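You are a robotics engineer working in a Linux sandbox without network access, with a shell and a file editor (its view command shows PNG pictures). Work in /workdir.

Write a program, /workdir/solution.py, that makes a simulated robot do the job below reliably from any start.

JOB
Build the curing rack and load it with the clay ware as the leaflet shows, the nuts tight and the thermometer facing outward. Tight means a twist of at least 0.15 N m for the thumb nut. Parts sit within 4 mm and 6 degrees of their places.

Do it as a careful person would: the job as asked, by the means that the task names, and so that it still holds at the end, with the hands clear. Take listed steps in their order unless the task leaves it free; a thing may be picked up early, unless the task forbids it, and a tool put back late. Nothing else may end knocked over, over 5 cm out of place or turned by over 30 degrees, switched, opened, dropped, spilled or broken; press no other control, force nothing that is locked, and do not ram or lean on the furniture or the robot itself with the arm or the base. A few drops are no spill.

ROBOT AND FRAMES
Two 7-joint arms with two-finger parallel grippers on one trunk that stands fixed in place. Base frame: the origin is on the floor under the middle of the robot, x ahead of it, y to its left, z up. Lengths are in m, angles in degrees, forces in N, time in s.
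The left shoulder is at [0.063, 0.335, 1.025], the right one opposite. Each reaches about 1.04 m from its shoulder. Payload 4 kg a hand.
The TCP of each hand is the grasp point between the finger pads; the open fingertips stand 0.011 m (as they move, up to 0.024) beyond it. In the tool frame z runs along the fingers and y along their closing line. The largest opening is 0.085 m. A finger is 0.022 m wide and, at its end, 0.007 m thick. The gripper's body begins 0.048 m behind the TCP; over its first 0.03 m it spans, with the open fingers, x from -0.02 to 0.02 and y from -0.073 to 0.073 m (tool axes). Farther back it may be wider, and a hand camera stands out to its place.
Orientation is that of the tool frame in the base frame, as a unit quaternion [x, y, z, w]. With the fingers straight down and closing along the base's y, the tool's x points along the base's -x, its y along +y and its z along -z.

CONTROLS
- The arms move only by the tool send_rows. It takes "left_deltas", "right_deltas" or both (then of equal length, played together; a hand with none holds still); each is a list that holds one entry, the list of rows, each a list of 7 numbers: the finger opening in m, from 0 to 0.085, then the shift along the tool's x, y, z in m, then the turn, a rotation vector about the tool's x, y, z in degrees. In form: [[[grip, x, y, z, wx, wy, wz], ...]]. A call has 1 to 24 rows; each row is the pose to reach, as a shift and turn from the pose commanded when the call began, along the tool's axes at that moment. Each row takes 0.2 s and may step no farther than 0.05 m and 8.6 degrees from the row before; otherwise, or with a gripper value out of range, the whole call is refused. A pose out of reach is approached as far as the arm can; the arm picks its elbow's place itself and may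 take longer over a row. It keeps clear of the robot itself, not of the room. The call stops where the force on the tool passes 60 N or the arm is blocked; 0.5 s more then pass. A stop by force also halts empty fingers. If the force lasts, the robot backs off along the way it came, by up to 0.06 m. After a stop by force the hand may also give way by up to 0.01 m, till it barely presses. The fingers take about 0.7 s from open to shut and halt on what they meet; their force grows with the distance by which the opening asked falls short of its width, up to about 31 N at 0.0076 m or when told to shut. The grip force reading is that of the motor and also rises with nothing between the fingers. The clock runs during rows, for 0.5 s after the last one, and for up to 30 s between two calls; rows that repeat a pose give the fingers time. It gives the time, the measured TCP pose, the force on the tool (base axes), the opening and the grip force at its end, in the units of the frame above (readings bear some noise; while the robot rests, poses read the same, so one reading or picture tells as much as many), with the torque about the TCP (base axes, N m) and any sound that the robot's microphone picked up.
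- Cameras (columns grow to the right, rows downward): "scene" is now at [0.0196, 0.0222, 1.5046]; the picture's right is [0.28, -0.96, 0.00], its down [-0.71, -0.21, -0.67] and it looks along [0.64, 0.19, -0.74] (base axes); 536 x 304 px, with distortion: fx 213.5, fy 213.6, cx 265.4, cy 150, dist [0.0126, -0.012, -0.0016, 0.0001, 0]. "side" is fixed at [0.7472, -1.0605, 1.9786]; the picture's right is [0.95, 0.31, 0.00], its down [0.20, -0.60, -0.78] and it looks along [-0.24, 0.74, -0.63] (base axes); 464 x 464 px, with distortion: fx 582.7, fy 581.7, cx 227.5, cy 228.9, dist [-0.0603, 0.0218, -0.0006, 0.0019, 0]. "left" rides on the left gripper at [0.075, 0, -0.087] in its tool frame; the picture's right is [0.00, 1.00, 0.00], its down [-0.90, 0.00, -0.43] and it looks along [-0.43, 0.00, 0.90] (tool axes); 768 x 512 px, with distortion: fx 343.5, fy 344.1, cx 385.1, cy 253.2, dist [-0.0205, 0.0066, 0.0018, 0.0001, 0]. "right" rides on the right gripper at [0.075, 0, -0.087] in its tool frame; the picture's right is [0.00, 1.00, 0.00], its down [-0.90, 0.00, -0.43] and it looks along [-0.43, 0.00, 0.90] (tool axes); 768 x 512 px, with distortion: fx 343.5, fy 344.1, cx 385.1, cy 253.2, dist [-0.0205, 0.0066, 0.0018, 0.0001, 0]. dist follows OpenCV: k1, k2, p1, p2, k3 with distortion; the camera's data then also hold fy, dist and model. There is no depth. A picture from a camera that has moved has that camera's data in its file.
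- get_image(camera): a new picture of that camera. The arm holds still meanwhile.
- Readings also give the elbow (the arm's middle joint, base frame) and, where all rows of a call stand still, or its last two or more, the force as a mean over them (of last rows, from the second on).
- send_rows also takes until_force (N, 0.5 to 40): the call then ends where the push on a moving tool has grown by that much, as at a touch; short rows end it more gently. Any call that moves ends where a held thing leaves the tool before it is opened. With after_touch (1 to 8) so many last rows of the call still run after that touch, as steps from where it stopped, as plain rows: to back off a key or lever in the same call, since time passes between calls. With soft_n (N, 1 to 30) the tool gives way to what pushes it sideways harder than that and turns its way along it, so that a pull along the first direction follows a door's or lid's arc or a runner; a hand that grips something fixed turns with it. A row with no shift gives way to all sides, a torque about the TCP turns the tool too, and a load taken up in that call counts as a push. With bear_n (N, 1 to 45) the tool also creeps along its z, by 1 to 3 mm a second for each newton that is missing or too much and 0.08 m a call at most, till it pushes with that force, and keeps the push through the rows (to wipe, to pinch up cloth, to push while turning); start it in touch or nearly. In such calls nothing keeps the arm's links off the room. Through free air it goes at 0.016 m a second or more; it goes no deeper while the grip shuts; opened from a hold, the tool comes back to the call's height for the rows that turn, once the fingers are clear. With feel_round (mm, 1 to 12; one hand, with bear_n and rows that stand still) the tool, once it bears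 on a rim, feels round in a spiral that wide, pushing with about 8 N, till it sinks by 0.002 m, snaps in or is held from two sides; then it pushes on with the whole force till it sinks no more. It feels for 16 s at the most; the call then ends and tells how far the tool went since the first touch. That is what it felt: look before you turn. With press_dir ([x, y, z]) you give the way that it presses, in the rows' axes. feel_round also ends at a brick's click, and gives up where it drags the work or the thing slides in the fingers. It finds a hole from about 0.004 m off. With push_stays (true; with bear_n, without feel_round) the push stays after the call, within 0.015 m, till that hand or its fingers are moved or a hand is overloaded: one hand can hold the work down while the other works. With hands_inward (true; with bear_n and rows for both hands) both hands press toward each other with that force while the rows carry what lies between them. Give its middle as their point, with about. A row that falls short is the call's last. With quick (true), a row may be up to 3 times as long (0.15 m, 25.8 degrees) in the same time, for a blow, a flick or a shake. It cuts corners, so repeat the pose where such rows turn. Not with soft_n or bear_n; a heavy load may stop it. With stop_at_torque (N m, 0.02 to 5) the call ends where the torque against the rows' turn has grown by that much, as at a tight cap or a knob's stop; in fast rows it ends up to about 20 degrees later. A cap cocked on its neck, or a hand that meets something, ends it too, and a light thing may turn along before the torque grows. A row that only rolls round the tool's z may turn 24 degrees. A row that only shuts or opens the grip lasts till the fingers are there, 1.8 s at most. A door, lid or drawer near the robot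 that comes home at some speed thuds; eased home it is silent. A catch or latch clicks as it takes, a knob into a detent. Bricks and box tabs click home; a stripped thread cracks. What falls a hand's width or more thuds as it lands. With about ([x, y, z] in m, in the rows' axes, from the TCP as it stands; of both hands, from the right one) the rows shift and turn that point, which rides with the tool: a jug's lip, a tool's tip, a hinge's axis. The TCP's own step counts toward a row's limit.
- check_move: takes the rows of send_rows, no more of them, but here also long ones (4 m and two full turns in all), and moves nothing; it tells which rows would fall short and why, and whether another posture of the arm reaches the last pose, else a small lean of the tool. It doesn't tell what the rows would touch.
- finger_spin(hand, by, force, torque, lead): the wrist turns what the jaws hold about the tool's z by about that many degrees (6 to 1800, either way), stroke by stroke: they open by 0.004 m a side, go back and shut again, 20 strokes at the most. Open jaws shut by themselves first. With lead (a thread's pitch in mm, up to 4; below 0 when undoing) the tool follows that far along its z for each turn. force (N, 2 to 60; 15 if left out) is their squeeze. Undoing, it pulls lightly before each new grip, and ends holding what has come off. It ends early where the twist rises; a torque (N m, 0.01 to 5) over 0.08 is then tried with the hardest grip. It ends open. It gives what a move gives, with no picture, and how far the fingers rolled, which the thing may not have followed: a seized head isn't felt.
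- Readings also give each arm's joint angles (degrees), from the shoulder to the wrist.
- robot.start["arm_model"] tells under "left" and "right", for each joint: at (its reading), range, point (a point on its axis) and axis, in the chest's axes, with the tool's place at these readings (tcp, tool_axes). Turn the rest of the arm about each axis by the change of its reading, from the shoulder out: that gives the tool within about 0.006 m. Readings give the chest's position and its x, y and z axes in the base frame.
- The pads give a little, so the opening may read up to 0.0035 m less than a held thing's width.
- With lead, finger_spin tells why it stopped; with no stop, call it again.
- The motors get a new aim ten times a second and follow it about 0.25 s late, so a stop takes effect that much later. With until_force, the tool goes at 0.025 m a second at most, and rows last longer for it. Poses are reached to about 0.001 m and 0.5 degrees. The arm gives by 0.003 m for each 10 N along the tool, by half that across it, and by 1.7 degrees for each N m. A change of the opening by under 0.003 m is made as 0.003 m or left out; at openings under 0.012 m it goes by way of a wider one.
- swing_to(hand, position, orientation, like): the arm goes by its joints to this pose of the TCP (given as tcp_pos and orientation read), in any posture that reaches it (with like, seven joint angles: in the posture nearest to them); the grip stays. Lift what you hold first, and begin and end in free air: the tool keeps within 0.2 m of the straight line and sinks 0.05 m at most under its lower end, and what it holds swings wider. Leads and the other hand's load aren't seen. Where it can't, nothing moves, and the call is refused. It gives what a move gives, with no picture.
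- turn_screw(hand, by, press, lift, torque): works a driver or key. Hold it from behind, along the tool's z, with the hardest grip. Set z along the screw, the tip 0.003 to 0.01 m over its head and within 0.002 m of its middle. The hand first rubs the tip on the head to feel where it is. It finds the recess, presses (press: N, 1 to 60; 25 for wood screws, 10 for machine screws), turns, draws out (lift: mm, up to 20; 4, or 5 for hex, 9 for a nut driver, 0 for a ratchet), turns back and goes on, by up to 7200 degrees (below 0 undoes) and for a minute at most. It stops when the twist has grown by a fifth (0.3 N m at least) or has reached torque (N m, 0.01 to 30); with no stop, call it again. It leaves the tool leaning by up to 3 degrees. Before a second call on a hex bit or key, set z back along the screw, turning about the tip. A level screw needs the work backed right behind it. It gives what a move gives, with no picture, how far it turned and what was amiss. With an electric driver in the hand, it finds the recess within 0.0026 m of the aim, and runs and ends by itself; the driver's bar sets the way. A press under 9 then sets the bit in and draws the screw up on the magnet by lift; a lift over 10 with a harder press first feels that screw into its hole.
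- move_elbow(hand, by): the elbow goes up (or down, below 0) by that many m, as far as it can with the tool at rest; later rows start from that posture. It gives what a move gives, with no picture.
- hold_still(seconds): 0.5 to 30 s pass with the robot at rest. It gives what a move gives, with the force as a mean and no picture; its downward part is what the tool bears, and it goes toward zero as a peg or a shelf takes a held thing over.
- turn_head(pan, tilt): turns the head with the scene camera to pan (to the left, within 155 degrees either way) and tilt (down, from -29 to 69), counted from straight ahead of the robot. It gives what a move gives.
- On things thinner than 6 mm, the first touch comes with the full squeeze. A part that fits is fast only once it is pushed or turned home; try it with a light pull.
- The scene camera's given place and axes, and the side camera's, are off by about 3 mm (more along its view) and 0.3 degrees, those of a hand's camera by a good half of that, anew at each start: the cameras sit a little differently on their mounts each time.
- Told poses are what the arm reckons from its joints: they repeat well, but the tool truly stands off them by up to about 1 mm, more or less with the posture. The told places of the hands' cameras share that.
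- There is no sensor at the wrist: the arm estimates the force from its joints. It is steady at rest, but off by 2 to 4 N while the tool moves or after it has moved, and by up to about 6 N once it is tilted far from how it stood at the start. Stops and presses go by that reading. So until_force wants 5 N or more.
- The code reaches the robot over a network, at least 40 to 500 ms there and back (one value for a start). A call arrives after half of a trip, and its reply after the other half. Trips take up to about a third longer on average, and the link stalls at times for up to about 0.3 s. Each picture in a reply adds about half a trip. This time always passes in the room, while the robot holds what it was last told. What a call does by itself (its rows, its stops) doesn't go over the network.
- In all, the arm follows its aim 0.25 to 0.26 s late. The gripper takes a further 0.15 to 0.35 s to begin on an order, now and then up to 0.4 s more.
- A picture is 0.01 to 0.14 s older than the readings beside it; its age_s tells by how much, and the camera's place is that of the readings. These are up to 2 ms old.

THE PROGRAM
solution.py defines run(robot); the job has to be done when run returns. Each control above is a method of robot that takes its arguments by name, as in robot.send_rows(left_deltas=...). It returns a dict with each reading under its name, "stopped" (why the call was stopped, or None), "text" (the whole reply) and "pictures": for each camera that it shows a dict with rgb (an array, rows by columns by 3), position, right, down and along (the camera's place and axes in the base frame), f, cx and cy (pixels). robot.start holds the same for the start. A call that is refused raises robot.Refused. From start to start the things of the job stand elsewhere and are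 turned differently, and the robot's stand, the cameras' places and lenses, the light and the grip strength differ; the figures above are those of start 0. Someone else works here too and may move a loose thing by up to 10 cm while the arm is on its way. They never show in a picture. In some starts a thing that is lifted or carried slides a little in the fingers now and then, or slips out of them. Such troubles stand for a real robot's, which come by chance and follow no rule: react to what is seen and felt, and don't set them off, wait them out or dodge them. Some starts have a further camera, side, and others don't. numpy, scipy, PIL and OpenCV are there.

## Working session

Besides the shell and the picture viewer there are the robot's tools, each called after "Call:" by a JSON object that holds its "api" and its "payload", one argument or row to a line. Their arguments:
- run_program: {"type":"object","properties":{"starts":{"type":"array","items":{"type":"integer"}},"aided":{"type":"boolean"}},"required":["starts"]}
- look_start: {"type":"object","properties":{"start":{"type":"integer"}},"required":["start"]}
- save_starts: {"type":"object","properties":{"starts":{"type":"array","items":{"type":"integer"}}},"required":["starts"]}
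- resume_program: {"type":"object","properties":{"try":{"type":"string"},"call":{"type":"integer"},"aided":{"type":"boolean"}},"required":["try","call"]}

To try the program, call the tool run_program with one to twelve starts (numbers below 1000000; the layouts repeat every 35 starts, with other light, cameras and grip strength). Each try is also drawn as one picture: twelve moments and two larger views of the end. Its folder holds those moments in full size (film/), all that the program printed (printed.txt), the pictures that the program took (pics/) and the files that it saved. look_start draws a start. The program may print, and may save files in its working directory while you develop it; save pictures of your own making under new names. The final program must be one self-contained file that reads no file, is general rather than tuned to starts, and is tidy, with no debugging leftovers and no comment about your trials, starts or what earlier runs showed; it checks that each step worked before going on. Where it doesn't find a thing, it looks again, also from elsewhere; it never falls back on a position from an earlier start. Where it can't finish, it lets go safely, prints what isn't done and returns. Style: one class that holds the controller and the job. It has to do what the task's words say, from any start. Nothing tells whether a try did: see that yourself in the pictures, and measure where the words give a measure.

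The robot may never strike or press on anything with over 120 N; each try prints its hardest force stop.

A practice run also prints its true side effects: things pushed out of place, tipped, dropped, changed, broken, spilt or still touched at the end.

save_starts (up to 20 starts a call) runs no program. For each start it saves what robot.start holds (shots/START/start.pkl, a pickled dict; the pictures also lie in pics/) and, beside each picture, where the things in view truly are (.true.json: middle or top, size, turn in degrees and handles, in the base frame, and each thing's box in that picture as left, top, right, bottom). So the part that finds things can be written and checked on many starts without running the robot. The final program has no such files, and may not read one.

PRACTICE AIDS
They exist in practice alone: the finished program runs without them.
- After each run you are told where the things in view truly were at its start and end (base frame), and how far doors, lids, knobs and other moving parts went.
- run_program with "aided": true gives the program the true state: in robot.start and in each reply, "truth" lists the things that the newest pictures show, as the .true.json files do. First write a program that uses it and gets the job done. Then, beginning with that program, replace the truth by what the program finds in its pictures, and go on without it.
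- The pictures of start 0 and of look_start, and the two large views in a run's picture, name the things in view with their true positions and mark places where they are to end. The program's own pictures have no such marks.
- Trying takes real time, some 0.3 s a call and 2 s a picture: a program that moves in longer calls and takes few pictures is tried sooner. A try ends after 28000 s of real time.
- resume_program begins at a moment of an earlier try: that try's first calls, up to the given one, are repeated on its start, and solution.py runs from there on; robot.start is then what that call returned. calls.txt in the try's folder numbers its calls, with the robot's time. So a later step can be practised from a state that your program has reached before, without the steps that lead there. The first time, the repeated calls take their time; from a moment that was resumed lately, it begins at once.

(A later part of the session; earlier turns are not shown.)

```bash
cd /workdir; cat src/p4.py
```

```text
# ------------------------------------------------------------------------ job

LOOKOUTS = {"left": [(0.42, 0.12), (0.42, 0.46), (0.62, 0.46)], "right": [(0.42, -0.2), (0.6, -0.3)]}
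STOCK = [(PAN, 1, "left"), (DECK, 1, "left"), (POT, 3, "right"), (BEAKER, 3, "right"), (NUT, 4, "right"),
         (POST, 4, "left"), (THERMOMETER, 1, "right")]
LIKELY, SURE, CLEAR = 0.75, 0.95, 1.3  # qualities of a fit: worth a closer look, seen, seen beyond mistake
TOUCH, PULL = 6.0, 14.0                # N
TIGHT = 0.2                            # N m, with a margin over what is asked
LEAD = 0.001 / 360                     # how far a nut sinks for each degree


class Job:
    """The controller and the job. A step that fails raises RuntimeError and is tried anew."""

    def __init__(self, robot):
        self.robot, self.state = robot, dict(robot.start)
        self.opening = {hand: 0.085 for hand in SIDES}
        self.mount = {hand: np.eye(4) for hand in SIDES}
        self.things, self.seats, self.load = [], [], None
        self.failed, self.vain_searches = [], 0

    # -------------------------------------------------------------- controller

    def order(self, control, **arguments):
        """Calls a control and keeps its readings. Returns why it stopped, if it did."""
        try:
            reply = getattr(self.robot, control)(**arguments)
        except self.robot.Refused as refusal:
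            raise RuntimeError(f"{control} was refused: {refusal}") from refusal
        self.state.update(reply)
        if self.load:
            self.load.part.pose = self.tool(self.load.hand) @ inverse(self.load.grip)
        return reply["stopped"]

    def tool(self, hand):
        pose = shift(*self.state[hand + "_tcp_pos"])
        pose[:3, :3] = Rotation.from_quat(self.state[hand + "_orientation"]).as_matrix()
        return pose

    def is_free(self, hand):
        return not self.load or self.load.hand != hand

    def is_parked(self, hand):
        return norm(self.tool(hand)[:3, 3] - parking(hand)[:3, 3]) < 0.03

    def send(self, hand, rows, **options):
        return self.order("send_rows", **{hand + "_deltas": [np.asarray(rows, float).tolist()]}, **options)

    def follow(self, hand, path, **options):
        """Moves the tool through the poses. Returns why it stopped, if it did."""
        path = list(path)
        while path:
            back, last, rows = inverse(self.tool(hand)), np.zeros(6), []
            while path and len(rows) < 23 and norm(last[3:]) < 110:
                pose = back @ path[0]
                step = np.r_[pose[:3, 3], rotation_vector(pose)] - last
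                excess = max(norm(step[:3]) / 0.045, norm(step[3:]) / 8.4, 1)
                last = last + step / excess
                rows += [[self.opening[hand], *last]] * int(abs(step).max() > 1e-6 or not rows)
                path = path[1:] if excess == 1 else path
            stopped = self.send(hand, rows + rows[-1:] * (not path), **options)
            if stopped:
                return stopped
        return None

    def body(self, hand):
        """The hand and its load in the tool frame."""
        load = [] if self.is_free(hand) else [thing(self.load.part.kind, inverse(self.load.grip))]
        return hand_body(max(self.state[hand + "_width"], self.opening[hand])) + load

    def rise(self, hand, height, **options):
        start = self.tool(hand)
        goal = within_reach(hand, stand_off(start, self.body(hand), height, self.things))
        return self.follow(hand, glide(hand, start, goal, 0.012), **options)

    def touch(self, hand, depth):
        """Lowers the tool slowly, by depth at most. Tells whether it met something."""
        steps = np.linspace(0, -depth, int(np.clip(depth / 0.0015, 2, 23)) + 1)[1:]
        return bool(self.follow(hand, [shift(z=z) @ self.tool(hand) for z in steps], until_force=TOUCH))

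    def jaws(self, hand, opening):
        self.opening[hand] = opening
        self.send(hand, [[opening] + [0] * 6] * 2)

    def roll(self, hand, angle, axis, sink=0.0, **options):
        """Turns the hand clockwise about the upright through the axis point. Returns why it stopped, if it did."""
        start = self.tool(hand)
        if tilt_of(start) < 4:
            steps = np.linspace(0, 1, int(abs(angle) / (12 if options else 23)) + 2)[1:]
            rows = [[self.opening[hand], 0, 0, sink * t, 0, 0, angle * t] for t in steps]
            return self.send(hand, rows + rows[-1:], **options)
        steps = np.linspace(0, 1, int(abs(angle) / 7) + 2)[1:]
        return self.follow(hand, [shift(*axis[:2], -sink * t) @ turn(z=-angle * t) @ shift(*-axis[:2]) @ start
                                  for t in steps], **options)

    def swing(self, hand, goal):
        """Goes by the joints to a pose high above the counter, with the elbow up; where it can't, nothing moves."""
        with suppress(RuntimeError):
            self.order("swing_to", hand=hand, position=goal[:3, 3].tolist(), like=joint_angles(hand, goal).tolist(),
                       orientation=Rotation.from_matrix(goal[:3, :3]).as_quat().tolist())

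    def drive(self, hand, goal):
        """Goes to the goal over everything in the way, feeling ahead where it is tight. Tells whether the arm got there."""
        body, obstacles = self.body(hand), self.besides([self.load.part] if self.load else [])
        start, end = (stand_off(pose, body, 0, obstacles) for pose in (self.tool(hand), goal))
        room, path = route(hand, start, end, body, obstacles, not self.is_free(hand) and not is_large(self.load.part))
        stopped = self.follow(hand, [start, *path, within_reach(hand, end), within_reach(hand, goal)],
                              **({"until_force": PULL} if room < 0.002 else {}))
        self.check_load()
        if stopped:
            raise RuntimeError(f"the {hand} arm was stopped on its way: {stopped}")
        miss = inverse(self.tool(hand)) @ within_reach(hand, goal)
        return norm(miss[:3, 3]) < 0.008 and norm(rotation_vector(miss)) < 3

    def move(self, hand, goal):
        """Brings the tool to the goal. A swing on the way sets the arm's posture right."""
        far = norm(goal[:2, 3] - self.tool(hand)[:2, 3]) > 0.15 or abs(self.state[hand + "_joint angles"][2]) > 40
        if not (far and self.is_free(hand)) and self.drive(hand, goal):
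            return
        self.drive(hand, aloft(hand, self.tool(hand)))
        self.swing(hand, aloft(hand, goal))
        if not self.drive(hand, goal):
            raise RuntimeError(f"the {hand} arm doesn't reach its goal")

    def travel(self, hand, goal):
        """Brings the tool to the goal, with the other arm put aside."""
        for other in SIDES:
            if other != hand and not self.is_parked(other):
                self.move(other, parking(other))
        self.move(hand, goal)

    def holds(self):
        return abs(self.state[self.load.hand + "_width"] - self.load.part.kind.width) < 0.007

    def check_load(self):
        if self.load and not self.holds():
            raise RuntimeError(f"the {self.load.part.kind.name} is not in the fingers as it should be")

    def picture(self, camera):
        return self.robot.get_image(camera=camera)["pictures"][camera]

    def look(self, hand):
        return make_view(self.picture(hand), self.state[hand + "_width"], self.mount[hand])

    def look_down(self, x, y):
        """A view from high above a place, by the nearest free hand."""
        hand = min(filter(self.is_free, SIDES), key=lambda one: norm(wrist_of(one, overlook(x, y))))
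        self.opening[hand] = 0.085
        self.travel(hand, within_reach(hand, overlook(x, y)))
        return self.look(hand)

    def look_at(self, part, suits=lambda way: True):
        """A close view of a part by a free hand, from a direction that suits."""
        options = [(strain(hand, tool) + self.is_parked(hand), hand, tool) for hand in filter(self.is_free, SIDES)
                   for tool in viewpoints(hand, part) if suits((tool @ CAMERA)[:3, 3] - middle_of(part))]
        for cost, hand, tool in sorted(options, key=lambda option: option[0]):
            if cost < np.inf and crowding(tool, POT, self.things, 0.01) < np.inf \
                    and not blindness(tool, middle_of(part), 0, self.besides(self.family(part))):
                self.opening[hand] = 0.085
                self.travel(hand, tool)
                return self.look(hand)
        return None

    # ------------------------------------------------------------ what is where

    def every(self, kind_of):
        return [part for part in self.things if part.kind is kind_of]

    def besides(self, parts):
        return [other for other in self.things if all(other is not part for part in parts)]

    def family(self, part):
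        """The part and all that is joined with it."""
        def root(one):
            return root(one.base) if one.base else one
        return [part] + [other for other in self.besides([part]) if root(other) is root(part)]

    def displace(self, part, motion):
        for member in self.family(part):
            member.pose = motion @ member.pose

    def survey(self):
        """Calibrates the hands' cameras and finds all parts."""
        for hand in SIDES:
            self.swing(hand, parking(hand))
        scene, views = make_view(self.picture("scene")), {}
        for hand, lookouts in LOOKOUTS.items():
            pictures = []
            for x, y in lookouts:
                self.travel(hand, overlook(x, y))
                pictures.append(self.picture(hand))
            self.mount[hand] = camera_mount([make_view(picture) for picture in pictures])
            views[hand] = [make_view(picture, 0.085, self.mount[hand]) for picture in pictures]
        self.things += find_leaflet(scene, views["left"] + views["right"])
        missing = []
        for kind_of, number, side in STOCK:
            number -= self.collect(views[side], kind_of, number, SURE)
            number -= self.collect(views["left"] + views["right"], kind_of, number, LIKELY) if number else 0
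            missing += [thing(kind_of, shift(0.6, 0.35 * SIDES[side])) for _ in range(number)]
        for part in missing:
            self.things.append(part)
            self.seek(part)

    def collect(self, views, kind_of, number, least):
        """Adds up to so many parts of a kind that the views show standing. Returns their number."""
        pose = shift(z=COUNTER if kind_of is PAN else BOARD)
        group = [thing(one, pose) for one in (kind_of, kind_of.holder) if one]
        found = [moved(group, motion) for rating, motion in find(views, group, self.things, number)[:number] if rating > least]
        for parts in found:
            parts[0].base = parts[1] if kind_of.holder else None
            self.things += parts
        return len(found)

    def levels(self, part):
        """The heights on which a part may stand at its place."""
        if part.base:
            return [BOARD]
        hosts = [host for host in self.every(PAN) + self.every(DECK) if not is_large(part) and is_over(part, host)]
        levels = [host.pose[2, 3] + (FLOOR if host.kind is PAN else PLATE) for host in hosts] or [COUNTER, BOARD]
        return levels + [lowest(part)] * int(min(abs(lowest(part) - level) for level in levels) > 0.008)

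    def examine(self, views, part, tumbled=False, least=SURE):
        """Measures a part that rests about where it is known to be. Tells whether it is there."""
        group = self.family(part)
        result = at_rest(views, group, self.besides(group), self.levels(part), tumbled)
        if result.quality < least or result.share < 0.25:
            return False
        self.displace(part, result.motion)
        if is_fallen(part):
            part.pose = shift(z=max(COUNTER - lowest(part), 0)) @ part.pose
        if part.kind is THERMOMETER and dial_side(views[-1], part) < 0:
            part.pose = part.pose @ turn(z=180)
        return True

    def inspect(self, part, views=(), least=SURE):
        """Examines a part closely from two directions, of which one may be given. Tells whether it is there."""
        views = list(views) or [self.look_at(part)]
        if views[0] is None or not self.examine(views, part, True):
            return False
        second = self.look_at(part, lambda way: angle_between(way, views[0].eye - middle_of(part)) > 28)
        return second is None or self.examine(views + [second], part, True, least)

    def seek(self, part):
        """Searches for a part from above, first around where it was, and makes sure of it from close by."""
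        def pursue(least, number):
            for _ in range(number):
                fresh = [(rating, pose) for rating, pose in leads if rating > least
                         and all(norm(carry(pose - other, part.kind.middle))[0] > 0.015 for other in ruled_out)]
                if fresh:
                    ruled_out.append(max(fresh, key=lambda lead: lead[0])[1])
                    self.displace(part, ruled_out[-1] @ inverse(part.pose))
                    if self.inspect(part, least=CLEAR if part.kind.symmetry == ROUND else SURE):
                        return True
                    self.displace(part, nowhere @ inverse(part.pose))
            return False

        if part.kind is not PAN:
            part.base = None
        last, leads, ruled_out = middle_of(part)[:2], [], []
        nowhere = shift(*last)
        self.displace(part, nowhere @ inverse(part.pose))
        spots = sorted(itertools.product((0.35, 0.6), (-0.45, -0.2, 0.05, 0.3, 0.55)), key=lambda spot: norm(last - spot - (0.1, 0)))
        for spot in [(max(last[0] - 0.08, 0.3), last[1])] + spots:
            leads += [(rating - min(norm(pose[:2, 3] - last), 0.3) / 2, pose)
                      for rating, pose in self.candidates(self.look_down(*spot), part)]
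            if pursue(SURE, 3):
                return
        if not pursue(0.6, 6):
            self.vain_searches += 1
            raise RuntimeError(f"the {part.kind.name} can't be found")

    def candidates(self, view, part):
        """The rated poses in which a view from above may show a lost part: on the counter or on the seated deck."""
        group, rated = self.family(part), []
        decks = [deck for deck in self.every(DECK) if not is_large(part)]
        others = self.besides(group) + [thing(BRASS, deck.pose) for deck in decks]
        for deck, stance in itertools.product([None] + [deck for deck in decks if deck.base], [np.eye(4)] + part.kind.lying):
            floor = deck.pose[2, 3] + PLATE if deck else COUNTER if part.kind is PAN else BOARD
            known = [other for other in others if middle_of(other)[2] > floor - 0.02]
            stance = shift(z=floor) @ stance
            rated += [(rating, motion @ stance) for rating, motion in
                      find([view], moved(group, stance @ inverse(part.pose)), known, 1, [deck.kind] if deck else [PAN])
                      if not deck or is_over(thing(part.kind, motion @ stance), deck)]
< truncated lines 284-370 >
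...[:3, 3]) < tolerance:
                self.lift(part, hand, grasp_on(part, grip), error)
                self.failed.clear()
                return True
            if stopped or not feasible():
                break
            grasp = self.tool(hand) @ error
        self.rise(hand, kind_of.hover)
        if stopped:
            self.check_neighbours(part)
        return False

    def check_neighbours(self, part):
        """Makes sure that the loose parts around a part are where they are known to be."""
        view = self.look_down(part.pose[0, 3] - 0.08, part.pose[1, 3])
        for other in self.besides([part]):
            loose = not other.base and other.kind.lying and norm(other.pose[:2, 3] - part.pose[:2, 3]) < 0.2
            if loose and not self.examine([view], other) and not self.inspect(other):
                self.seek(other)

    def lift(self, part, hand, grasp, error):
        """Shuts the fingers, which stand off the grasp by the error, and draws the part up."""
        self.jaws(hand, 0.0)
        centred = shift(error[0, 3], 0, error[2, 3])
        if not part.kind.holder:
            centred[:3, :3] = error[:3, :3]
        grip = inverse(part.pose) @ grasp @ inverse(centred)
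        self.load, part.base = Record(part=part, hand=hand, grip=grip, first_grip=grip, origin=part.pose), None
        self.check_load()
        stopped = self.rise(hand, part.kind.entry + 0.012, until_force=PULL)
        self.check_load()
        if stopped:
            self.release()
            raise RuntimeError(f"the {part.kind.name} is stuck")

    def release(self):
        """Opens the fingers and draws the hand up clear of the part."""
        part, hand = self.load.part, self.load.hand
        self.load = None
        self.jaws(hand, part.kind.opening)
        self.rise(hand, part.kind.hover)

    def set_down(self, goal):
        """Leaves the held part resting in a pose."""
        hand = self.load.hand
        self.travel(hand, shift(z=0.02) @ goal @ self.load.grip)
        self.measure_load(self.look(hand))
        self.follow(hand, [shift(z=0.012) @ goal @ self.load.grip])
        self.touch(hand, 0.025)
        self.release()

    def align(self, seat, spin):
        """Brings the held part just above its seat, by sight. The first look is from aside, to tell the two apart."""
        part, hand = self.load.part, self.load.hand

        def goal(height):
            return shift(z=part.kind.entry + height) @ place_of(seat) @ spin

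        self.travel(hand, goal(0.04) @ self.load.grip @ shift(y=0.016) if part.kind.holder else goal(0.02) @ self.load.grip)
        for looks in range(5):
            view = self.look(hand)
            if is_large(part) or not looks:
                self.measure_load(view)
            if seat.kind is not DECK and not self.measure_seat(view, seat):
                self.seek(self.every(PAN)[0])
                raise RuntimeError("the rack was not where it was expected")
            foot, target = part.pose[:3, 3], goal(0.003)
            offset, angles = target[:3, 3] - foot, rotation_vector(target @ inverse(part.pose))
            miss = max(norm(offset[:2]), np.radians(norm(angles)) * (0.15 if is_large(part) else 0.02))
            if offset[2] > -0.003 and miss < part.kind.play:
                return
            gain = 0.6 if norm(offset) < 0.0015 and looks else 1.0
            aside = shift(*(foot + gain * offset * [1, 1, offset[2] > 0])) @ turn(*gain * angles) @ shift(*-foot) @ self.tool(hand)
            self.follow(hand, [aside] * (1 + (miss > 0.003)) + [shift(z=min(offset[2], 0)) @ aside])
            self.check_load()

    def insert(self, seat, spin):
        """Lowers the held part until its seat has caught it, feeling for that at places all around if need be."""
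        part, hand, entry = self.load.part, self.load.hand, seat.kind.entry

        def proud():
            return part.pose[2, 3] - self.level_of(seat)

        for rings, spacing, yaw in ((1, 2.0, 0), (2, 1.7, 30), (3, 1.9, 0)):
            self.align(seat, spin)
            above = self.tool(hand)
            for offset in honeycomb(rings, spacing * part.kind.play, heading(above) + yaw):
                if offset.any():
                    self.follow(hand, [shift(*offset) @ above])
                self.touch(hand, proud() + 0.01)
                self.check_load()
                if 0.003 < proud() < entry - 0.006 and part.kind is not DECK:
                    self.touch(hand, proud() + 0.01)
                height = proud()
                if -0.003 < height < max(entry - 0.006, 0.0022 if part.kind is NUT else 0.0036):
                    return
                self.rise(hand, above[2, 3] - self.tool(hand)[2, 3])
                if height < 0 and part.kind is not NUT:
                    break
        raise RuntimeError(f"the {part.kind.name} doesn't go into its seat")

    def stroke(self, seat, angle, sink=0.0, **options):
        """Grips a nut, turns it and goes back open. Returns why the turn stopped, if it did."""
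        nut, hand, start = seat.part, seat.hand, self.tool(seat.hand)
        self.jaws(hand, 0.0)
        if abs(self.state[hand + "_width"] - NUT.width) > 0.004:
            self.give_up(seat)
        stopped = self.roll(hand, angle, nut.pose[:3, 3], sink, **options)
        nut.pose = shift(z=-sink) @ nut.pose
        self.jaws(hand, NUT.opening)
        self.roll(hand, 20 - (heading(start @ inverse(self.tool(hand))) + 20) % 360, nut.pose[:3, 3])
        return stopped

    def give_up(self, seat):
        """Lets go of a nut that is not on its thread, so that it can be fitted anew."""
        self.jaws(seat.hand, NUT.opening)
        self.rise(seat.hand, NUT.hover)
        seat.part.base, seat.part = None, None
        raise RuntimeError("the nut has not caught its thread")

    def screw_down(self, seat):
        """Turns the nut, which is between the fingers and on its stud, until it is tight.

        That takes three signs: it has had its thread's turns, it is seen to sink no more, and it is felt to resist."""
        def sunk():
            return seat.top - seat.part.pose[2, 3]

        for turned in range(0, 1800, seat.stroke):
            if sunk() > 0.0012:
                break
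            self.stroke(seat, seat.stroke, bear_n=5, press_dir=(-self.tool(seat.hand)[2, :3]).tolist())
            self.centre_on(seat)
        else:
            self.give_up(seat)
        for turned in range(2 * seat.stroke, 4400, 2 * seat.stroke):
            before = sunk()
            for _ in range(2):
                self.stroke(seat, seat.stroke, np.clip(THREAD - sunk(), 0, LEAD * seat.stroke))
            self.centre_on(seat)
            stalled = LEAD * turned > THREAD + 0.0002 and sunk() > 0.004 and sunk() - before < LEAD * seat.stroke
            if stalled and self.stroke(seat, 60, stop_at_torque=TIGHT):
                seat.done = True
                break
        self.rise(seat.hand, NUT.hover)

    def centre_on(self, seat):
        """Measures a nut on its stud and brings the open fingers to their place around it."""
        nut, view = seat.part, self.look(seat.hand)
        result = best_of(fit([view], [nut], [], [0.002, 0.002, 0.002, 0, 0, 0], (8, 5, 3, 2, 2),
                             start=shift(z=self.level_of(seat) - depth - nut.pose[2, 3])) for depth in np.linspace(0, THREAD, 4))
        if result.quality > SURE:
            nut.pose = result.motion @ nut.pose
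            seat.top = max(seat.top, nut.pose[2, 3])
            offset = (grasp_on(nut, seat.grip) - view.tool)[:3, 3]
            if 0.0006 < norm(offset) < 0.008:
                self.follow(seat.hand, [shift(*0.8 * offset) @ self.tool(seat.hand)], until_force=TOUCH + 2)

    def return_to_nut(self, seat):
        """Brings the open fingers around a nut that is on its stud but not yet tight."""
        self.opening[seat.hand] = NUT.opening
        self.travel(seat.hand, shift(z=NUT.hover) @ grasp_on(seat.part, seat.grip))
        self.measure_seat(self.look(seat.hand), seat)
        self.follow(seat.hand, [grasp_on(seat.part, seat.grip)], until_force=TOUCH + 2)
        self.centre_on(seat)

    def fill(self, seat):
        """One attempt to bring a part to its seat and to finish it there."""
        if seat.part:
            self.return_to_nut(seat)
            self.screw_down(seat)
            return
        if seat.kind is THERMOMETER:
            self.read_dial(self.every(THERMOMETER)[0])
        part, plan, direct = self.next_move(seat)
        hand = plan.hand
        if seat.kind is DECK and norm(part.pose[:2, 3] - place_of(seat)[:2, 3]) > 0.05:
            self.opening[hand] = 0.085
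            above = shift(*-plan.grip[:2, 3], 0.11) @ plan.grip @ shift(x=0.05)
            self.travel(hand, within_reach(hand, place_of(seat) @ above))
            if not self.measure_seat(self.look(hand), seat):
                self.seek(seat.host)
                return
        if seat.kind is NUT and direct:
            seat.stroke = plan_strokes(hand, plan.goal, inverse(part.pose) @ grasp_on(part, plan.grip), self.besides([part]))[2]
        fallen = is_fallen(part)
        if not self.pick(part, hand, plan.grip):
            return
        if not direct:
            self.set_down(plan.goal @ plan.spin)
            if fallen and not self.inspect(part):
                self.seek(part)
            return
        self.insert(seat, plan.spin)
        if seat.kind is NUT:
            self.load, part.base, part.pose = None, seat.host, place_of(seat) @ shift(*carry(inverse(place_of(seat)), part.pose[:3, 3])[0])
            seat.part, seat.hand, seat.grip, seat.top = part, hand, plan.spin @ plan.grip, 0.0
            self.screw_down(seat)
        else:
            self.release()
            self.confirm(seat, part, self.look(hand))

    def confirm(self, seat, part, view):
        """Notes the part as seated if it is seen so."""
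        if seat.kind is not DECK:
            self.measure_seat(view, seat)
        if not (self.examine([view], part) if yaw_step(part) else self.inspect(part, [view])):
            self.seek(part)
        error = inverse(place_of(seat)) @ part.pose
        askew = min(norm(rotation_vector(error @ spin)) for spin in part.kind.spins)
        if norm(error[:2, 3]) < 0.0035 and error[2, 3] < 0.003 and angle_between(error[:3, 2], UP) < 1 and askew < 60:
            seat.part, seat.done, part.base, part.pose = part, True, seat.host, place_of(seat)

    def review(self, kinds):
        """Looks whether the seated parts of these kinds are still in their seats."""
        pan = self.every(PAN)[0]
        view = self.look_down(pan.pose[0, 3] - 0.06, pan.pose[1, 3])
        for seat in self.seats:
            if seat.done and any(seat.kind is one for one in kinds) and self.measure_seat(view, seat):
                part = seat.part
                result = locate(view, [part], self.besides([part]), 0.004)
                if result.share > 0.5 and (result.quality < LIKELY or norm(carry(result.motion - np.eye(4), middle_of(part)))[0] > 0.004):
                    seat.part, seat.done, part.base = None, False, None
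                    self.confirm(seat, part, self.look_at(part) or view)

    def empty_hand(self):
        """Puts a held part safely down. Returns the part if it isn't known where it has ended up."""
        part, hand, origin = self.load.part, self.load.hand, self.load.origin
        if self.holds():
            spots = [origin] * (not part.kind.holder) + self.free_spots(part)[:1]
            plans = [(*plan_release(hand, part.kind, self.load.grip, spot, self.besides([part])), spot) for spot in spots]
            cost, spin, spot = min(plans + [(np.inf, np.eye(4), origin)], key=lambda plan: plan[0])
            with suppress(RuntimeError):
                self.set_down(spot @ spin)
                return None
        if self.load and self.state[hand + "_width"] > 0.004:
            self.follow(hand, glide(hand, self.tool(hand), shift(z=COUNTER - self.tool(hand)[2, 3]) @ self.tool(hand), 0.005),
                        until_force=TOUCH)
        if self.load:
            self.release()
        return part

    # ---------------------------------------------------------------------- job

    def lay_out_seats(self):
        """Lists the seats in the leaflet's order; within a step, the farthest from the arm comes first."""
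        pan, deck = self.every(PAN)[0], self.every(DECK)[0]
        facing = turn(z=0 if pan.pose[:3, 1] @ wrist_of("right", pan.pose @ DOWN) > 0 else 180)
        on_posts = shift(z=FLOOR + SHOULDER) @ facing
        steps = [(POT, pan, "right", [shift(x, 0, FLOOR) for x in RINGS]),
                 (POST, pan, "left", [shift(x, y, FLOOR) for x, y in CORNERS]),
                 (DECK, pan, "left", [on_posts]),
                 (NUT, deck, "right", [shift(x, y, PLATE + THREAD) for x, y in CORNERS]),
                 (BEAKER, deck, "right", [shift(x, 0, PLATE) for x in RINGS]),
                 (THERMOMETER, deck, "right", [BRASS_SOCKET])]
        for kind_of, host, hand, offsets in steps:
            frame = pan.pose if host is pan else pan.pose @ on_posts
            offsets.sort(key=lambda offset: -norm(wrist_of(hand, frame @ offset @ DOWN)))
            self.seats += [Record(kind=kind_of, host=host, offset=offset, part=None, done=False) for offset in offsets]

    def complete(self, seats):
        """Fills the seats one after the other."""
        for seat in seats:
            for _ in range(14):
                if seat.done or self.vain_searches > 1:
                    break
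                try:
                    lost = self.load and self.empty_hand()
                    if lost:
                        self.seek(lost)
                    self.fill(seat)
                except RuntimeError as trouble:
                    print(f"trying again: {trouble}")
            if not seat.done:
                raise RuntimeError(f"a {seat.kind.name} can't be fitted")

    def build(self):
        lower = [seat for seat in self.seats if seat.kind is POT or seat.kind is POST]
        for seats, loose in ((lower, [POT]), (self.seats, [BEAKER, THERMOMETER])):
            if not all(seat.done for seat in seats):
                self.complete(seats)
                self.review(loose)
                self.complete(seats)

    def run(self):
        try:
            self.survey()
            self.lay_out_seats()
            self.build()
        except RuntimeError as trouble:
            left = [seat.kind.name for seat in self.seats if not seat.done]
            print(f"not done: {trouble}; still to be fitted: {', '.join(left) if self.seats else 'everything'}")
        finally:
            with suppress(RuntimeError):
                if self.load:
                    self.empty_hand()
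            for hand in SIDES:
                with suppress(RuntimeError):
                    self.move(hand, parking(hand))


def run(robot):
    Job(robot).run()
```

```bash
cd /workdir; sed -n 280,375p src/p4.py
```

```text
            stance = shift(z=floor) @ stance
            rated += [(rating, motion @ stance) for rating, motion in
                      find([view], moved(group, stance @ inverse(part.pose)), known, 1, [deck.kind] if deck else [PAN])
                      if not deck or is_over(thing(part.kind, motion @ stance), deck)]
        return rated

    def level_of(self, seat):
        """The height of a seat as the rack's build gives it, which is surer than a picture's."""
        return place_of(seat)[2, 3] + COUNTER - self.every(PAN)[0].pose[2, 3]

    def measure_seat(self, view, seat):
        """Measures the rack around a seat. Tells whether it is there."""
        self.displace(seat.host, shift(z=self.level_of(seat) - place_of(seat)[2, 3]))
        guides = [seat.host] + (self.every(POST) if seat.kind is DECK else [])
        result = locate(view, guides, self.besides(guides), 0.012, 4)
        if result.quality < SURE:
            return False
        self.displace(seat.host, result.motion)
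        close = fit([view], guides, self.besides(guides), [0.002, 0.002, 0.0005, 0, 0, 0.5], (2, 2),
                    shift(*place_of(seat)[:3, 3]), 1.0 if seat.kind is DECK else 0.05)
        self.displace(seat.host, close.motion)
        return True

    def measure_load(self, view):
        """Measures how the held part sits in the fingers."""
        load = self.load
        load.part.pose = view.tool @ inverse(load.first_grip)
        load.part.pose = in_hand(view, load.part) @ load.part.pose
        if load.part.kind is THERMOMETER:
            load.part.pose = stem_swing(view, load.part) @ load.part.pose
        load.grip = inverse(load.part.pose) @ view.tool

    def read_dial(self, part):
        """Looks at one of the thermometer's flat sides, to learn which is the face."""
        view = self.look_at(part, lambda way: abs(way @ part.pose[:3, 1]) > 0.55 * norm(way))
        if view is None or not self.examine([view], part):
            self.seek(part)
            raise RuntimeError("the thermometer was not where it was expected")

    # ----------------------------------------------------------------- planning

    def free_spots(self, part):
        """Places on the counter in front of the robot where the part can be set down for a while, the best first."""
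        spots = [shift(x, y, COUNTER) for x in (0.33, 0.28) for y in (0, -0.08, 0.08, -0.16, 0.16)]
        return sorted(spots, key=lambda spot: -min(0.04, *(gap(thing(POT, spot), other) for other in self.besides([part]))))

    def next_move(self, seat):
        """The part to take next for a seat, and the transfer: to the seat, or to a spot on the way."""
        goal = place_of(seat)
        loose = [part for part in self.every(seat.kind) if all(part is not other.part for other in self.seats)]
        part = min(loose, key=lambda one: min(10 * norm(one.pose[:2, 3] - goal[:2, 3]), one.pose[0, 3]))
        plan = plan_relay(part, goal, [] if is_large(part) else self.free_spots(part)[:4], self.besides([part]), self.failed)
        if plan.cost == np.inf:
            if not self.inspect(part):
                self.seek(part)
            raise RuntimeError(f"no hand can bring the {part.kind.name} to its seat")
        return part, plan, plan.goal is goal

    # ------------------------------------------------------------- manipulation

    def pick(self, part, hand, grip):
        """Takes the part. Tells whether it could be taken as planned."""
        def feasible():
            grasp = grasp_on(part, grip)
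            return norm(rotation_vector(inverse(planned) @ grasp)) < 30 and strain(hand, grasp) < np.inf \
                and crowding(grasp, kind_of, self.besides([part]), 0) < np.inf

        kind_of, planned = part.kind, grasp_on(part, grip)
        hover = stand_off(planned, hand_body(kind_of.opening), kind_of.hover, self.things)
        self.opening[hand] = kind_of.opening
        self.failed.append((hand, planned))
        self.travel(hand, hover)
        first = self.look(hand)
        if not self.examine([first], part):
            self.seek(part)
            return False
        if not feasible():
            return False
        grasp = grasp_on(part, grip)
        self.follow(hand, [shift(*0.75 * (hover - planned)[:3, 3]) @ grasp])
        for tolerance in (0.001, 0.001, 0.003):
            stopped = self.follow(hand, [grasp], until_force=TOUCH + 2)
            view, group = self.look(hand), self.family(part)
            if not part.base and not is_large(part):
                self.examine([first, view], part)
            result = fit([view], group, self.besides(group), [0.002, 0.002, 0.0004, 0, 0, yaw_step(part) / 8], (8, 5, 3, 2, 2))
            if result.quality < 0.8:
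                break
            self.displace(part, result.motion)
            error = inverse(view.tool) @ grasp_on(part, grip)
            if norm(error[:3, 3]) < tolerance:
                self.lift(part, hand, grasp_on(part, grip), error)
                self.failed.clear()
                return True
            if stopped or not feasible():
                break
```

```bash
cd /workdir; cat src/p1.py
```

```text
"""Builds the curing rack, loads the clay ware and fits the thermometer.

Every part is described once, by convex solids and drawn edges. That description
serves to find the part in the hand cameras' pictures, to measure it there, and to
keep the hands clear of it. Poses are 4 x 4 matrices, lengths metres, angles degrees.
A part's own frame has its origin in the middle of its foot and z upward.
"""
import itertools
from contextlib import suppress
from functools import lru_cache
from types import SimpleNamespace as Record

import cv2
import numpy as np
from scipy.optimize import least_squares
from scipy.spatial import ConvexHull
from scipy.spatial.transform import Rotation

# ---------------------------------------------------------------------- poses


def shift(x=0.0, y=0.0, z=0.0):
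    pose = np.eye(4)
    pose[:3, 3] = x, y, z
    return pose


def turn(x=0.0, y=0.0, z=0.0):
    """The turn by a rotation vector."""
    pose = np.eye(4)
    pose[:3, :3] = cv2.Rodrigues(np.radians([x, y, z], dtype=float))[0]
    return pose


def inverse(pose):
    return np.linalg.inv(pose)


def carry(pose, points):
    """Points of a frame in its parent frame; pose may be a stack of poses."""
    return np.asarray(points) @ np.swapaxes(pose[..., :3, :3], -1, -2) + pose[..., None, :3, 3]


def rotation_vector(pose):
    return Rotation.from_matrix(pose[:3, :3]).as_rotvec(degrees=True)


def norm(vectors):
    return np.linalg.norm(vectors, axis=-1)


def angle_between(a, b):
    return np.degrees(np.arccos(np.clip(a @ b / (norm(a) * norm(b)), -1, 1)))


def heading(pose):
    return np.degrees(np.arctan2(pose[1, 0], pose[0, 0]))


UP = np.array([0.0, 0.0, 1.0])
DOWN = turn(y=180)

# --------------------------------------------------------------------- shapes


def solid(points, skin=None, edges=(), tint=None):
    """A convex solid. skin holds dense surface points where it is curved."""
    points = np.asarray(points, float)
    planes = np.unique(ConvexHull(points).equations.round(6), axis=0)
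    middle = (points.min(0) + points.max(0)) / 2
    return Record(points=points, planes=planes, skin=skin, edges=list(edges), tint=tint,
                  middle=middle, radius=norm(points - middle).max())


def line(a, b, spacing=0.012):
    """Sample points along a straight edge, each with the edge's direction."""
    a, b = np.asarray(a, float), np.asarray(b, float)
    count = int(np.clip(round(2 + norm(b - a) / spacing), 2, 24)) if norm(b - a) > 0.006 else 0
    along = ((np.arange(count) + 1) / (count + 1))[:, None]
    return np.hstack([a + along * (b - a), np.tile((b - a) / norm(b - a), (count, 1))])


def circle(radius, pose, count=24):
    a = (np.arange(count) + 0.5) * 2 * np.pi / count
    rim, along = np.c_[np.cos(a), np.sin(a), 0 * a], np.c_[-np.sin(a), np.cos(a), 0 * a]
    return np.hstack([carry(pose, radius * rim), along @ pose[:3, :3].T])


def rectangle(length, width, pose, spacing=0.012):
    corners = carry(pose, np.array([[1, 1, 0], [-1, 1, 0], [-1, -1, 0], [1, -1, 0]]) * [length / 2, width / 2, 0])
    return np.vstack([line(corners[i - 1], corners[i], spacing) for i in range(4)])


def box(length, width, height, pose, tint=None):
    """A box that stands on the origin of pose."""
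    corners = carry(pose, list(itertools.product((-length / 2, length / 2), (-width / 2, width / 2), (0, height))))
    edges = [rectangle(length, width, pose @ shift(z=height))]
    if height > 0.006:
        edges += [rectangle(length, width, pose)] + [line(corners[i], corners[i + 1]) for i in range(0, 8, 2)]
    return solid(corners, edges=edges, tint=tint)


def lathe(heights, radii, pose=np.eye(4), tint=None):
    """A body of revolution about the z axis of pose."""
    def rings(count):
        return np.vstack([circle(r, pose @ shift(z=z), count)[:, :3] for z, r in zip(heights, radii)])
    return solid(rings(12), skin=rings(60), tint=tint)


def ring(inner, outer, height, pose):
    wall = lathe((0, height), (outer, outer), pose)
    return solid(wall.points, edges=[circle(r, pose @ shift(z=height)) for r in (inner, outer)])


def socket(inner, outer, height, pose, tint=None):
    tube = box(outer, outer, height, pose, tint)
    tube.edges.append(rectangle(inner, inner, pose @ shift(z=height)))
    return tube


def kind(name, solids, marks=(), symmetry=1, lying=(), holder=None, **more):
    """A kind of part. symmetry counts its like positions about z; lying lists its fallen poses."""
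    points = np.vstack([s.points for s in solids])
    middle = (points.min(0) + points.max(0)) / 2
    return Record(name=name, solids=solids, points=points, middle=middle, radius=norm(points - middle).max(),
                  planes=np.vstack([s.planes for s in solids]),
                  first_points=np.cumsum([0] + [len(s.points) for s in solids[:-1]]),
                  first_planes=np.cumsum([0] + [len(s.planes) for s in solids[:-1]]),
                  edges=np.vstack([np.zeros((0, 6))] + [e for s in solids for e in s.edges] + list(marks)),
                  symmetry=symmetry, spins=[turn(z=360 * i / symmetry) for i in range(symmetry)],
                  lying=[shift(z=-carry(pose, points)[:, 2].min()) @ pose for pose in lying],
                  holder=holder, **more)


# ---------------------------------------------------------------------- parts

COUNTER, BOARD = 0.915, 0.925
FLOOR, PLATE, SHOULDER, STUD, THREAD = 0.004, 0.003, 0.095, 0.0135, 0.0055
CORNERS = [(x, y) for x in (-0.132, 0.132) for y in (-0.063, 0.063)]
RINGS = (-0.084, 0.0, 0.084)
BRASS_SOCKET = shift(-0.042, -0.0579, PLATE)
ROUND = 24
DIAL = shift(z=0.045) @ turn(x=90)


def fingertip(opening):
    """How far the fingertips stand beyond the TCP."""
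    return np.sqrt(0.0575 ** 2 - (opening / 2 - 0.0055) ** 2) - 0.033


def handling(width, opening, point, depth, entry, play, hover, spins=(0,), rolls=(0,), pitches=range(0, 360, 10), spare=0.002):
    """How a part is gripped: across width, at a point depth behind the fingertips, these keeping spare over its foot.

    The hand looks at it from hover above the grip. It first meets its seat entry above its final height, and
    has to be brought there to within play."""
    grips = [shift(*point) @ turn(z=spin) @ turn(x=roll) @ turn(y=pitch) @ DOWN @ shift(z=depth - fingertip(width))
             for spin in spins for roll in rolls for pitch in pitches]
    return dict(width=width, opening=opening, grips=grips, entry=entry, play=play, hover=hover, spare=spare)


POST_HOLDER = kind("holder", [socket(0.0152, 0.0232, 0.02, np.eye(4))])
STEM_HOLDER = kind("holder", [socket(0.0112, 0.0192, 0.014, np.eye(4))])
PAN = kind(
    "pan",
    [box(0.3, 0.165, FLOOR, np.eye(4), "blue")]
    + [socket(0.0145, 0.0207, 0.0235, shift(x, y, FLOOR)) for x, y in CORNERS]
    + [ring(0.0282, 0.032, 0.005, shift(x, 0, FLOOR)) for x in RINGS]
    + [solid(box(0.3, 0.002, 0.0134, shift(y=y)).points) for y in (-0.0815, 0.0815)]
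    + [solid(box(0.002, 0.165, 0.0134, shift(x=x)).points) for x in (-0.149, 0.149)],
    [rectangle(0.3 - wall, 0.165 - wall, shift(z=0.0134)) for wall in (0, 0.006)], symmetry=2)
POT = kind(
    "pot",
    [lathe((0, .006, .015, .025, .033, .0575, .0605), (.0228, .0267, .0311, .0352, .0348, .0289, .0266), tint="dark")],
    symmetry=ROUND, lying=[turn(y=95), turn(y=180)],
    **handling(0.071, 0.085, 0.028 * UP, 0.012, entry=0.005, play=0.0015, hover=0.06))
BEAKER = kind(
    "beaker",
    [lathe((0, .006, .015, .025, .035, .045, .0515), (.0176, .0202, .0234, .0254, .0263, .0266, .0257), tint="dark")],
    [circle(0.0238, shift(z=0.0504), 32)], symmetry=ROUND, lying=[turn(y=85), turn(y=180)],
    **handling(0.0525, 0.07, 0.04 * UP, 0.016, entry=0.005, play=0.0015, hover=0.055))
POST = kind(
    "post",
    [box(0.0138, 0.0138, SHOULDER, np.eye(4)),
     lathe((0, STUD - .003, STUD - .001, STUD), (.0029, .0029, .0022, .0005), shift(z=SHOULDER)),
     solid(box(0.013, 0.013, 0.002, shift(z=SHOULDER - 0.002)).points, tint="steel")],
    [rectangle(0.0138, 0.0138, np.eye(4), 0.002)],
    symmetry=4, lying=[turn(y=90)], holder=POST_HOLDER,
    **handling(0.014, 0.04, 0.06 * UP, 0.012, entry=0.024, play=0.0005, hover=0.075))
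DECK = kind(
    "deck",
    [box(0.3003, 0.165, PLATE, np.eye(4)), socket(0.0106, 0.0166, 0.0156, BRASS_SOCKET, "brass")]
    + [ring(0.0224, 0.026, 0.005, shift(x, 0, PLATE)) for x in RINGS]
    + [box(0.17, 0.002, 0.0146, shift(0, y, PLATE)) for y in (-0.0813, 0.0813)]
    + [box(0.003, 0.0435, 0.0288, shift(x, 0, PLATE)) for x in (-0.1485, 0.1485)],
    [circle(0.0044, shift(x, y, PLATE), 12) for x, y in CORNERS]
    + [circle(0.0038, shift(x, y, PLATE), 10) for x in (-0.042, 0.042) for y in (0.022, 0.05)],
    **handling(0.0327, 0.043, (-0.04, -0.066, PLATE), 0, entry=STUD, play=0.0007, hover=0.07,
               spins=(0, 180), pitches=(0, 20, -20), spare=PLATE + 0.0005))
BRASS = kind("socket", DECK.solids[1:2])
NUT = kind(
    "nut",
    [lathe((0.004, 0.0149), (0.0126, 0.0126), tint="brass"), solid(lathe((0, 0.004), (0.007, 0.007)).points)],
    [circle(radius, shift(z=z), count) for radius, z, count in
     ((0.0126, 0.0149, 24), (0.0032, 0.0149, 16), (0.0126, 0.004, 24), (0.007, 0, 12), (0.0032, 0, 16))],
    symmetry=ROUND, lying=[turn(y=90), turn(y=180)],
    **handling(0.0256, 0.038, 0.009 * UP, 0.006, entry=0.0045, play=0.0007, hover=0.055, spare=0.003))
CASE = kind("case", [lathe((-.007, -.0058, .0058, .007), (.0208, .022, .022, .0208), DIAL, "steel")])
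STEM = kind(
    "stem", [box(0.01, 0.01, 0.024, np.eye(4))],
    [rectangle(0.01, 0.01, np.eye(4), 0.001)]
    + [line((x, y, 0), (x, y, 0.024), 0.002) for x in (-0.005, 0.005) for y in (-0.005, 0.005)])
THERMOMETER = kind(
    "thermometer", CASE.solids + STEM.solids,
    [circle(r, DIAL @ shift(z=z)) for r, z in ((0.0214, 0.0064), (0.0214, -0.0064), (0.0195, 0.007))]
    + [rectangle(0.01, 0.01, np.eye(4), 0.002)],
    lying=[turn(x=90), turn(x=-90)], holder=STEM_HOLDER,
    **handling(0.044, 0.06, 0.045 * UP, 0.012, entry=0.0156, play=0.0005, hover=0.055,
               spins=(90, -90), rolls=(0, 20, -20)))
SHEET = shift(z=0.002) @ turn(y=-60) @ shift(x=0.15)
LEAFLET = kind(
    "leaflet",
    [solid(list(itertools.product((0, 0.2), (-0.21, 0.21), (0,))) + [(0.15, y, 0.26) for y in (-0.21, 0.21)])],
    [rectangle(0.3, 0.42, SHEET)])


def thing(kind_of, pose, base=None):
    """A part at a pose; base is the part that it is fitted into."""
    return Record(kind=kind_of, pose=pose, base=base)


def moved(parts, motion):
    return [thing(part.kind, motion @ part.pose) for part in parts]


def middle_of(part):
    return carry(part.pose, part.kind.middle)[0]


def is_over(part, host):
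    """Whether a part lies within the outline of the pan or the deck."""
    return (abs(carry(inverse(host.pose), middle_of(part))[0, :2]) < (0.15, 0.0825)).all()


def is_fallen(part):
    return part.pose[2, 2] < 0.8


# ----------------------------------------------------------------------- hand

CAMERA = shift(0.075, 0, -0.0872) @ turn(y=-25.512) @ turn(z=90)


@lru_cache(maxsize=None)
def hand_kind(millimetres):
    """The fingers and the palm at an opening, in the tool frame."""
    y, z = millimetres / 2000, fingertip(millimetres / 1000)
    sections = [(0.011, [(y, z), (y + .0068, z), (y + .0135, z - .018), (y + .0135, z - .0375), (y, z - .0375)]),
                (0.0135, [(y + .002, z - .04), (y + .0135, z - .025), (y + .032, z - .049), (y + .026, z - .058)]),
                (0.0195, [(y + .002, z - .042), (y + .011, z - .039), (y + .03, z - .052), (.066, -.09), (.006, -.078)])]
    solids = [solid([(x, side * b, c) for x in (-half, half) for b, c in section])
              for half, section in sections for side in (-1, 1)]
    solids.append(solid(box(0.04, 0.06, 0.03, shift(z=-0.083)).points))
    return kind("hand", solids)


WRIST = kind("wrist", [lathe((-.33, -.15, -.11, -.085), (.05, .047, .04, .036)),
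                       box(0.03, 0.05, 0.06, shift(-0.055, 0, -0.16)), box(0.06, 0.05, 0.09, shift(0.078, 0, -0.17))])
FINGER_EDGES = [  # of one open finger, in mm, with the darker side always the same; and their sample counts
    ((10.5, -48.42, 8.62), (10.49, -41.86, 8.52), 3), ((6.85, -42.48, 11.41), (-5.52, -42.43, 11.34), 4),
    ((-11.22, -42.65, 6.84), (-11.43, -42.75, -24.49), 8), ((10.65, -44.2, -24.6), (10.45, -44.33, 6.98), 8),
    ((10.64, -49.29, 0.62), (10.66, -49.16, 7.67), 3), ((10.38, -48.7, -25.36), (10.45, -44.31, -25.25), 3),
    ((11.79, -33.41, -43.1), (11.8, -24.2, -53.85), 8), ((17.06, -13.19, -51.99), (17.09, -7.06, -52.01), 5),
    ((18.3, -6.22, -52.91), (15.72, -0.6, -52.94), 4)]
```

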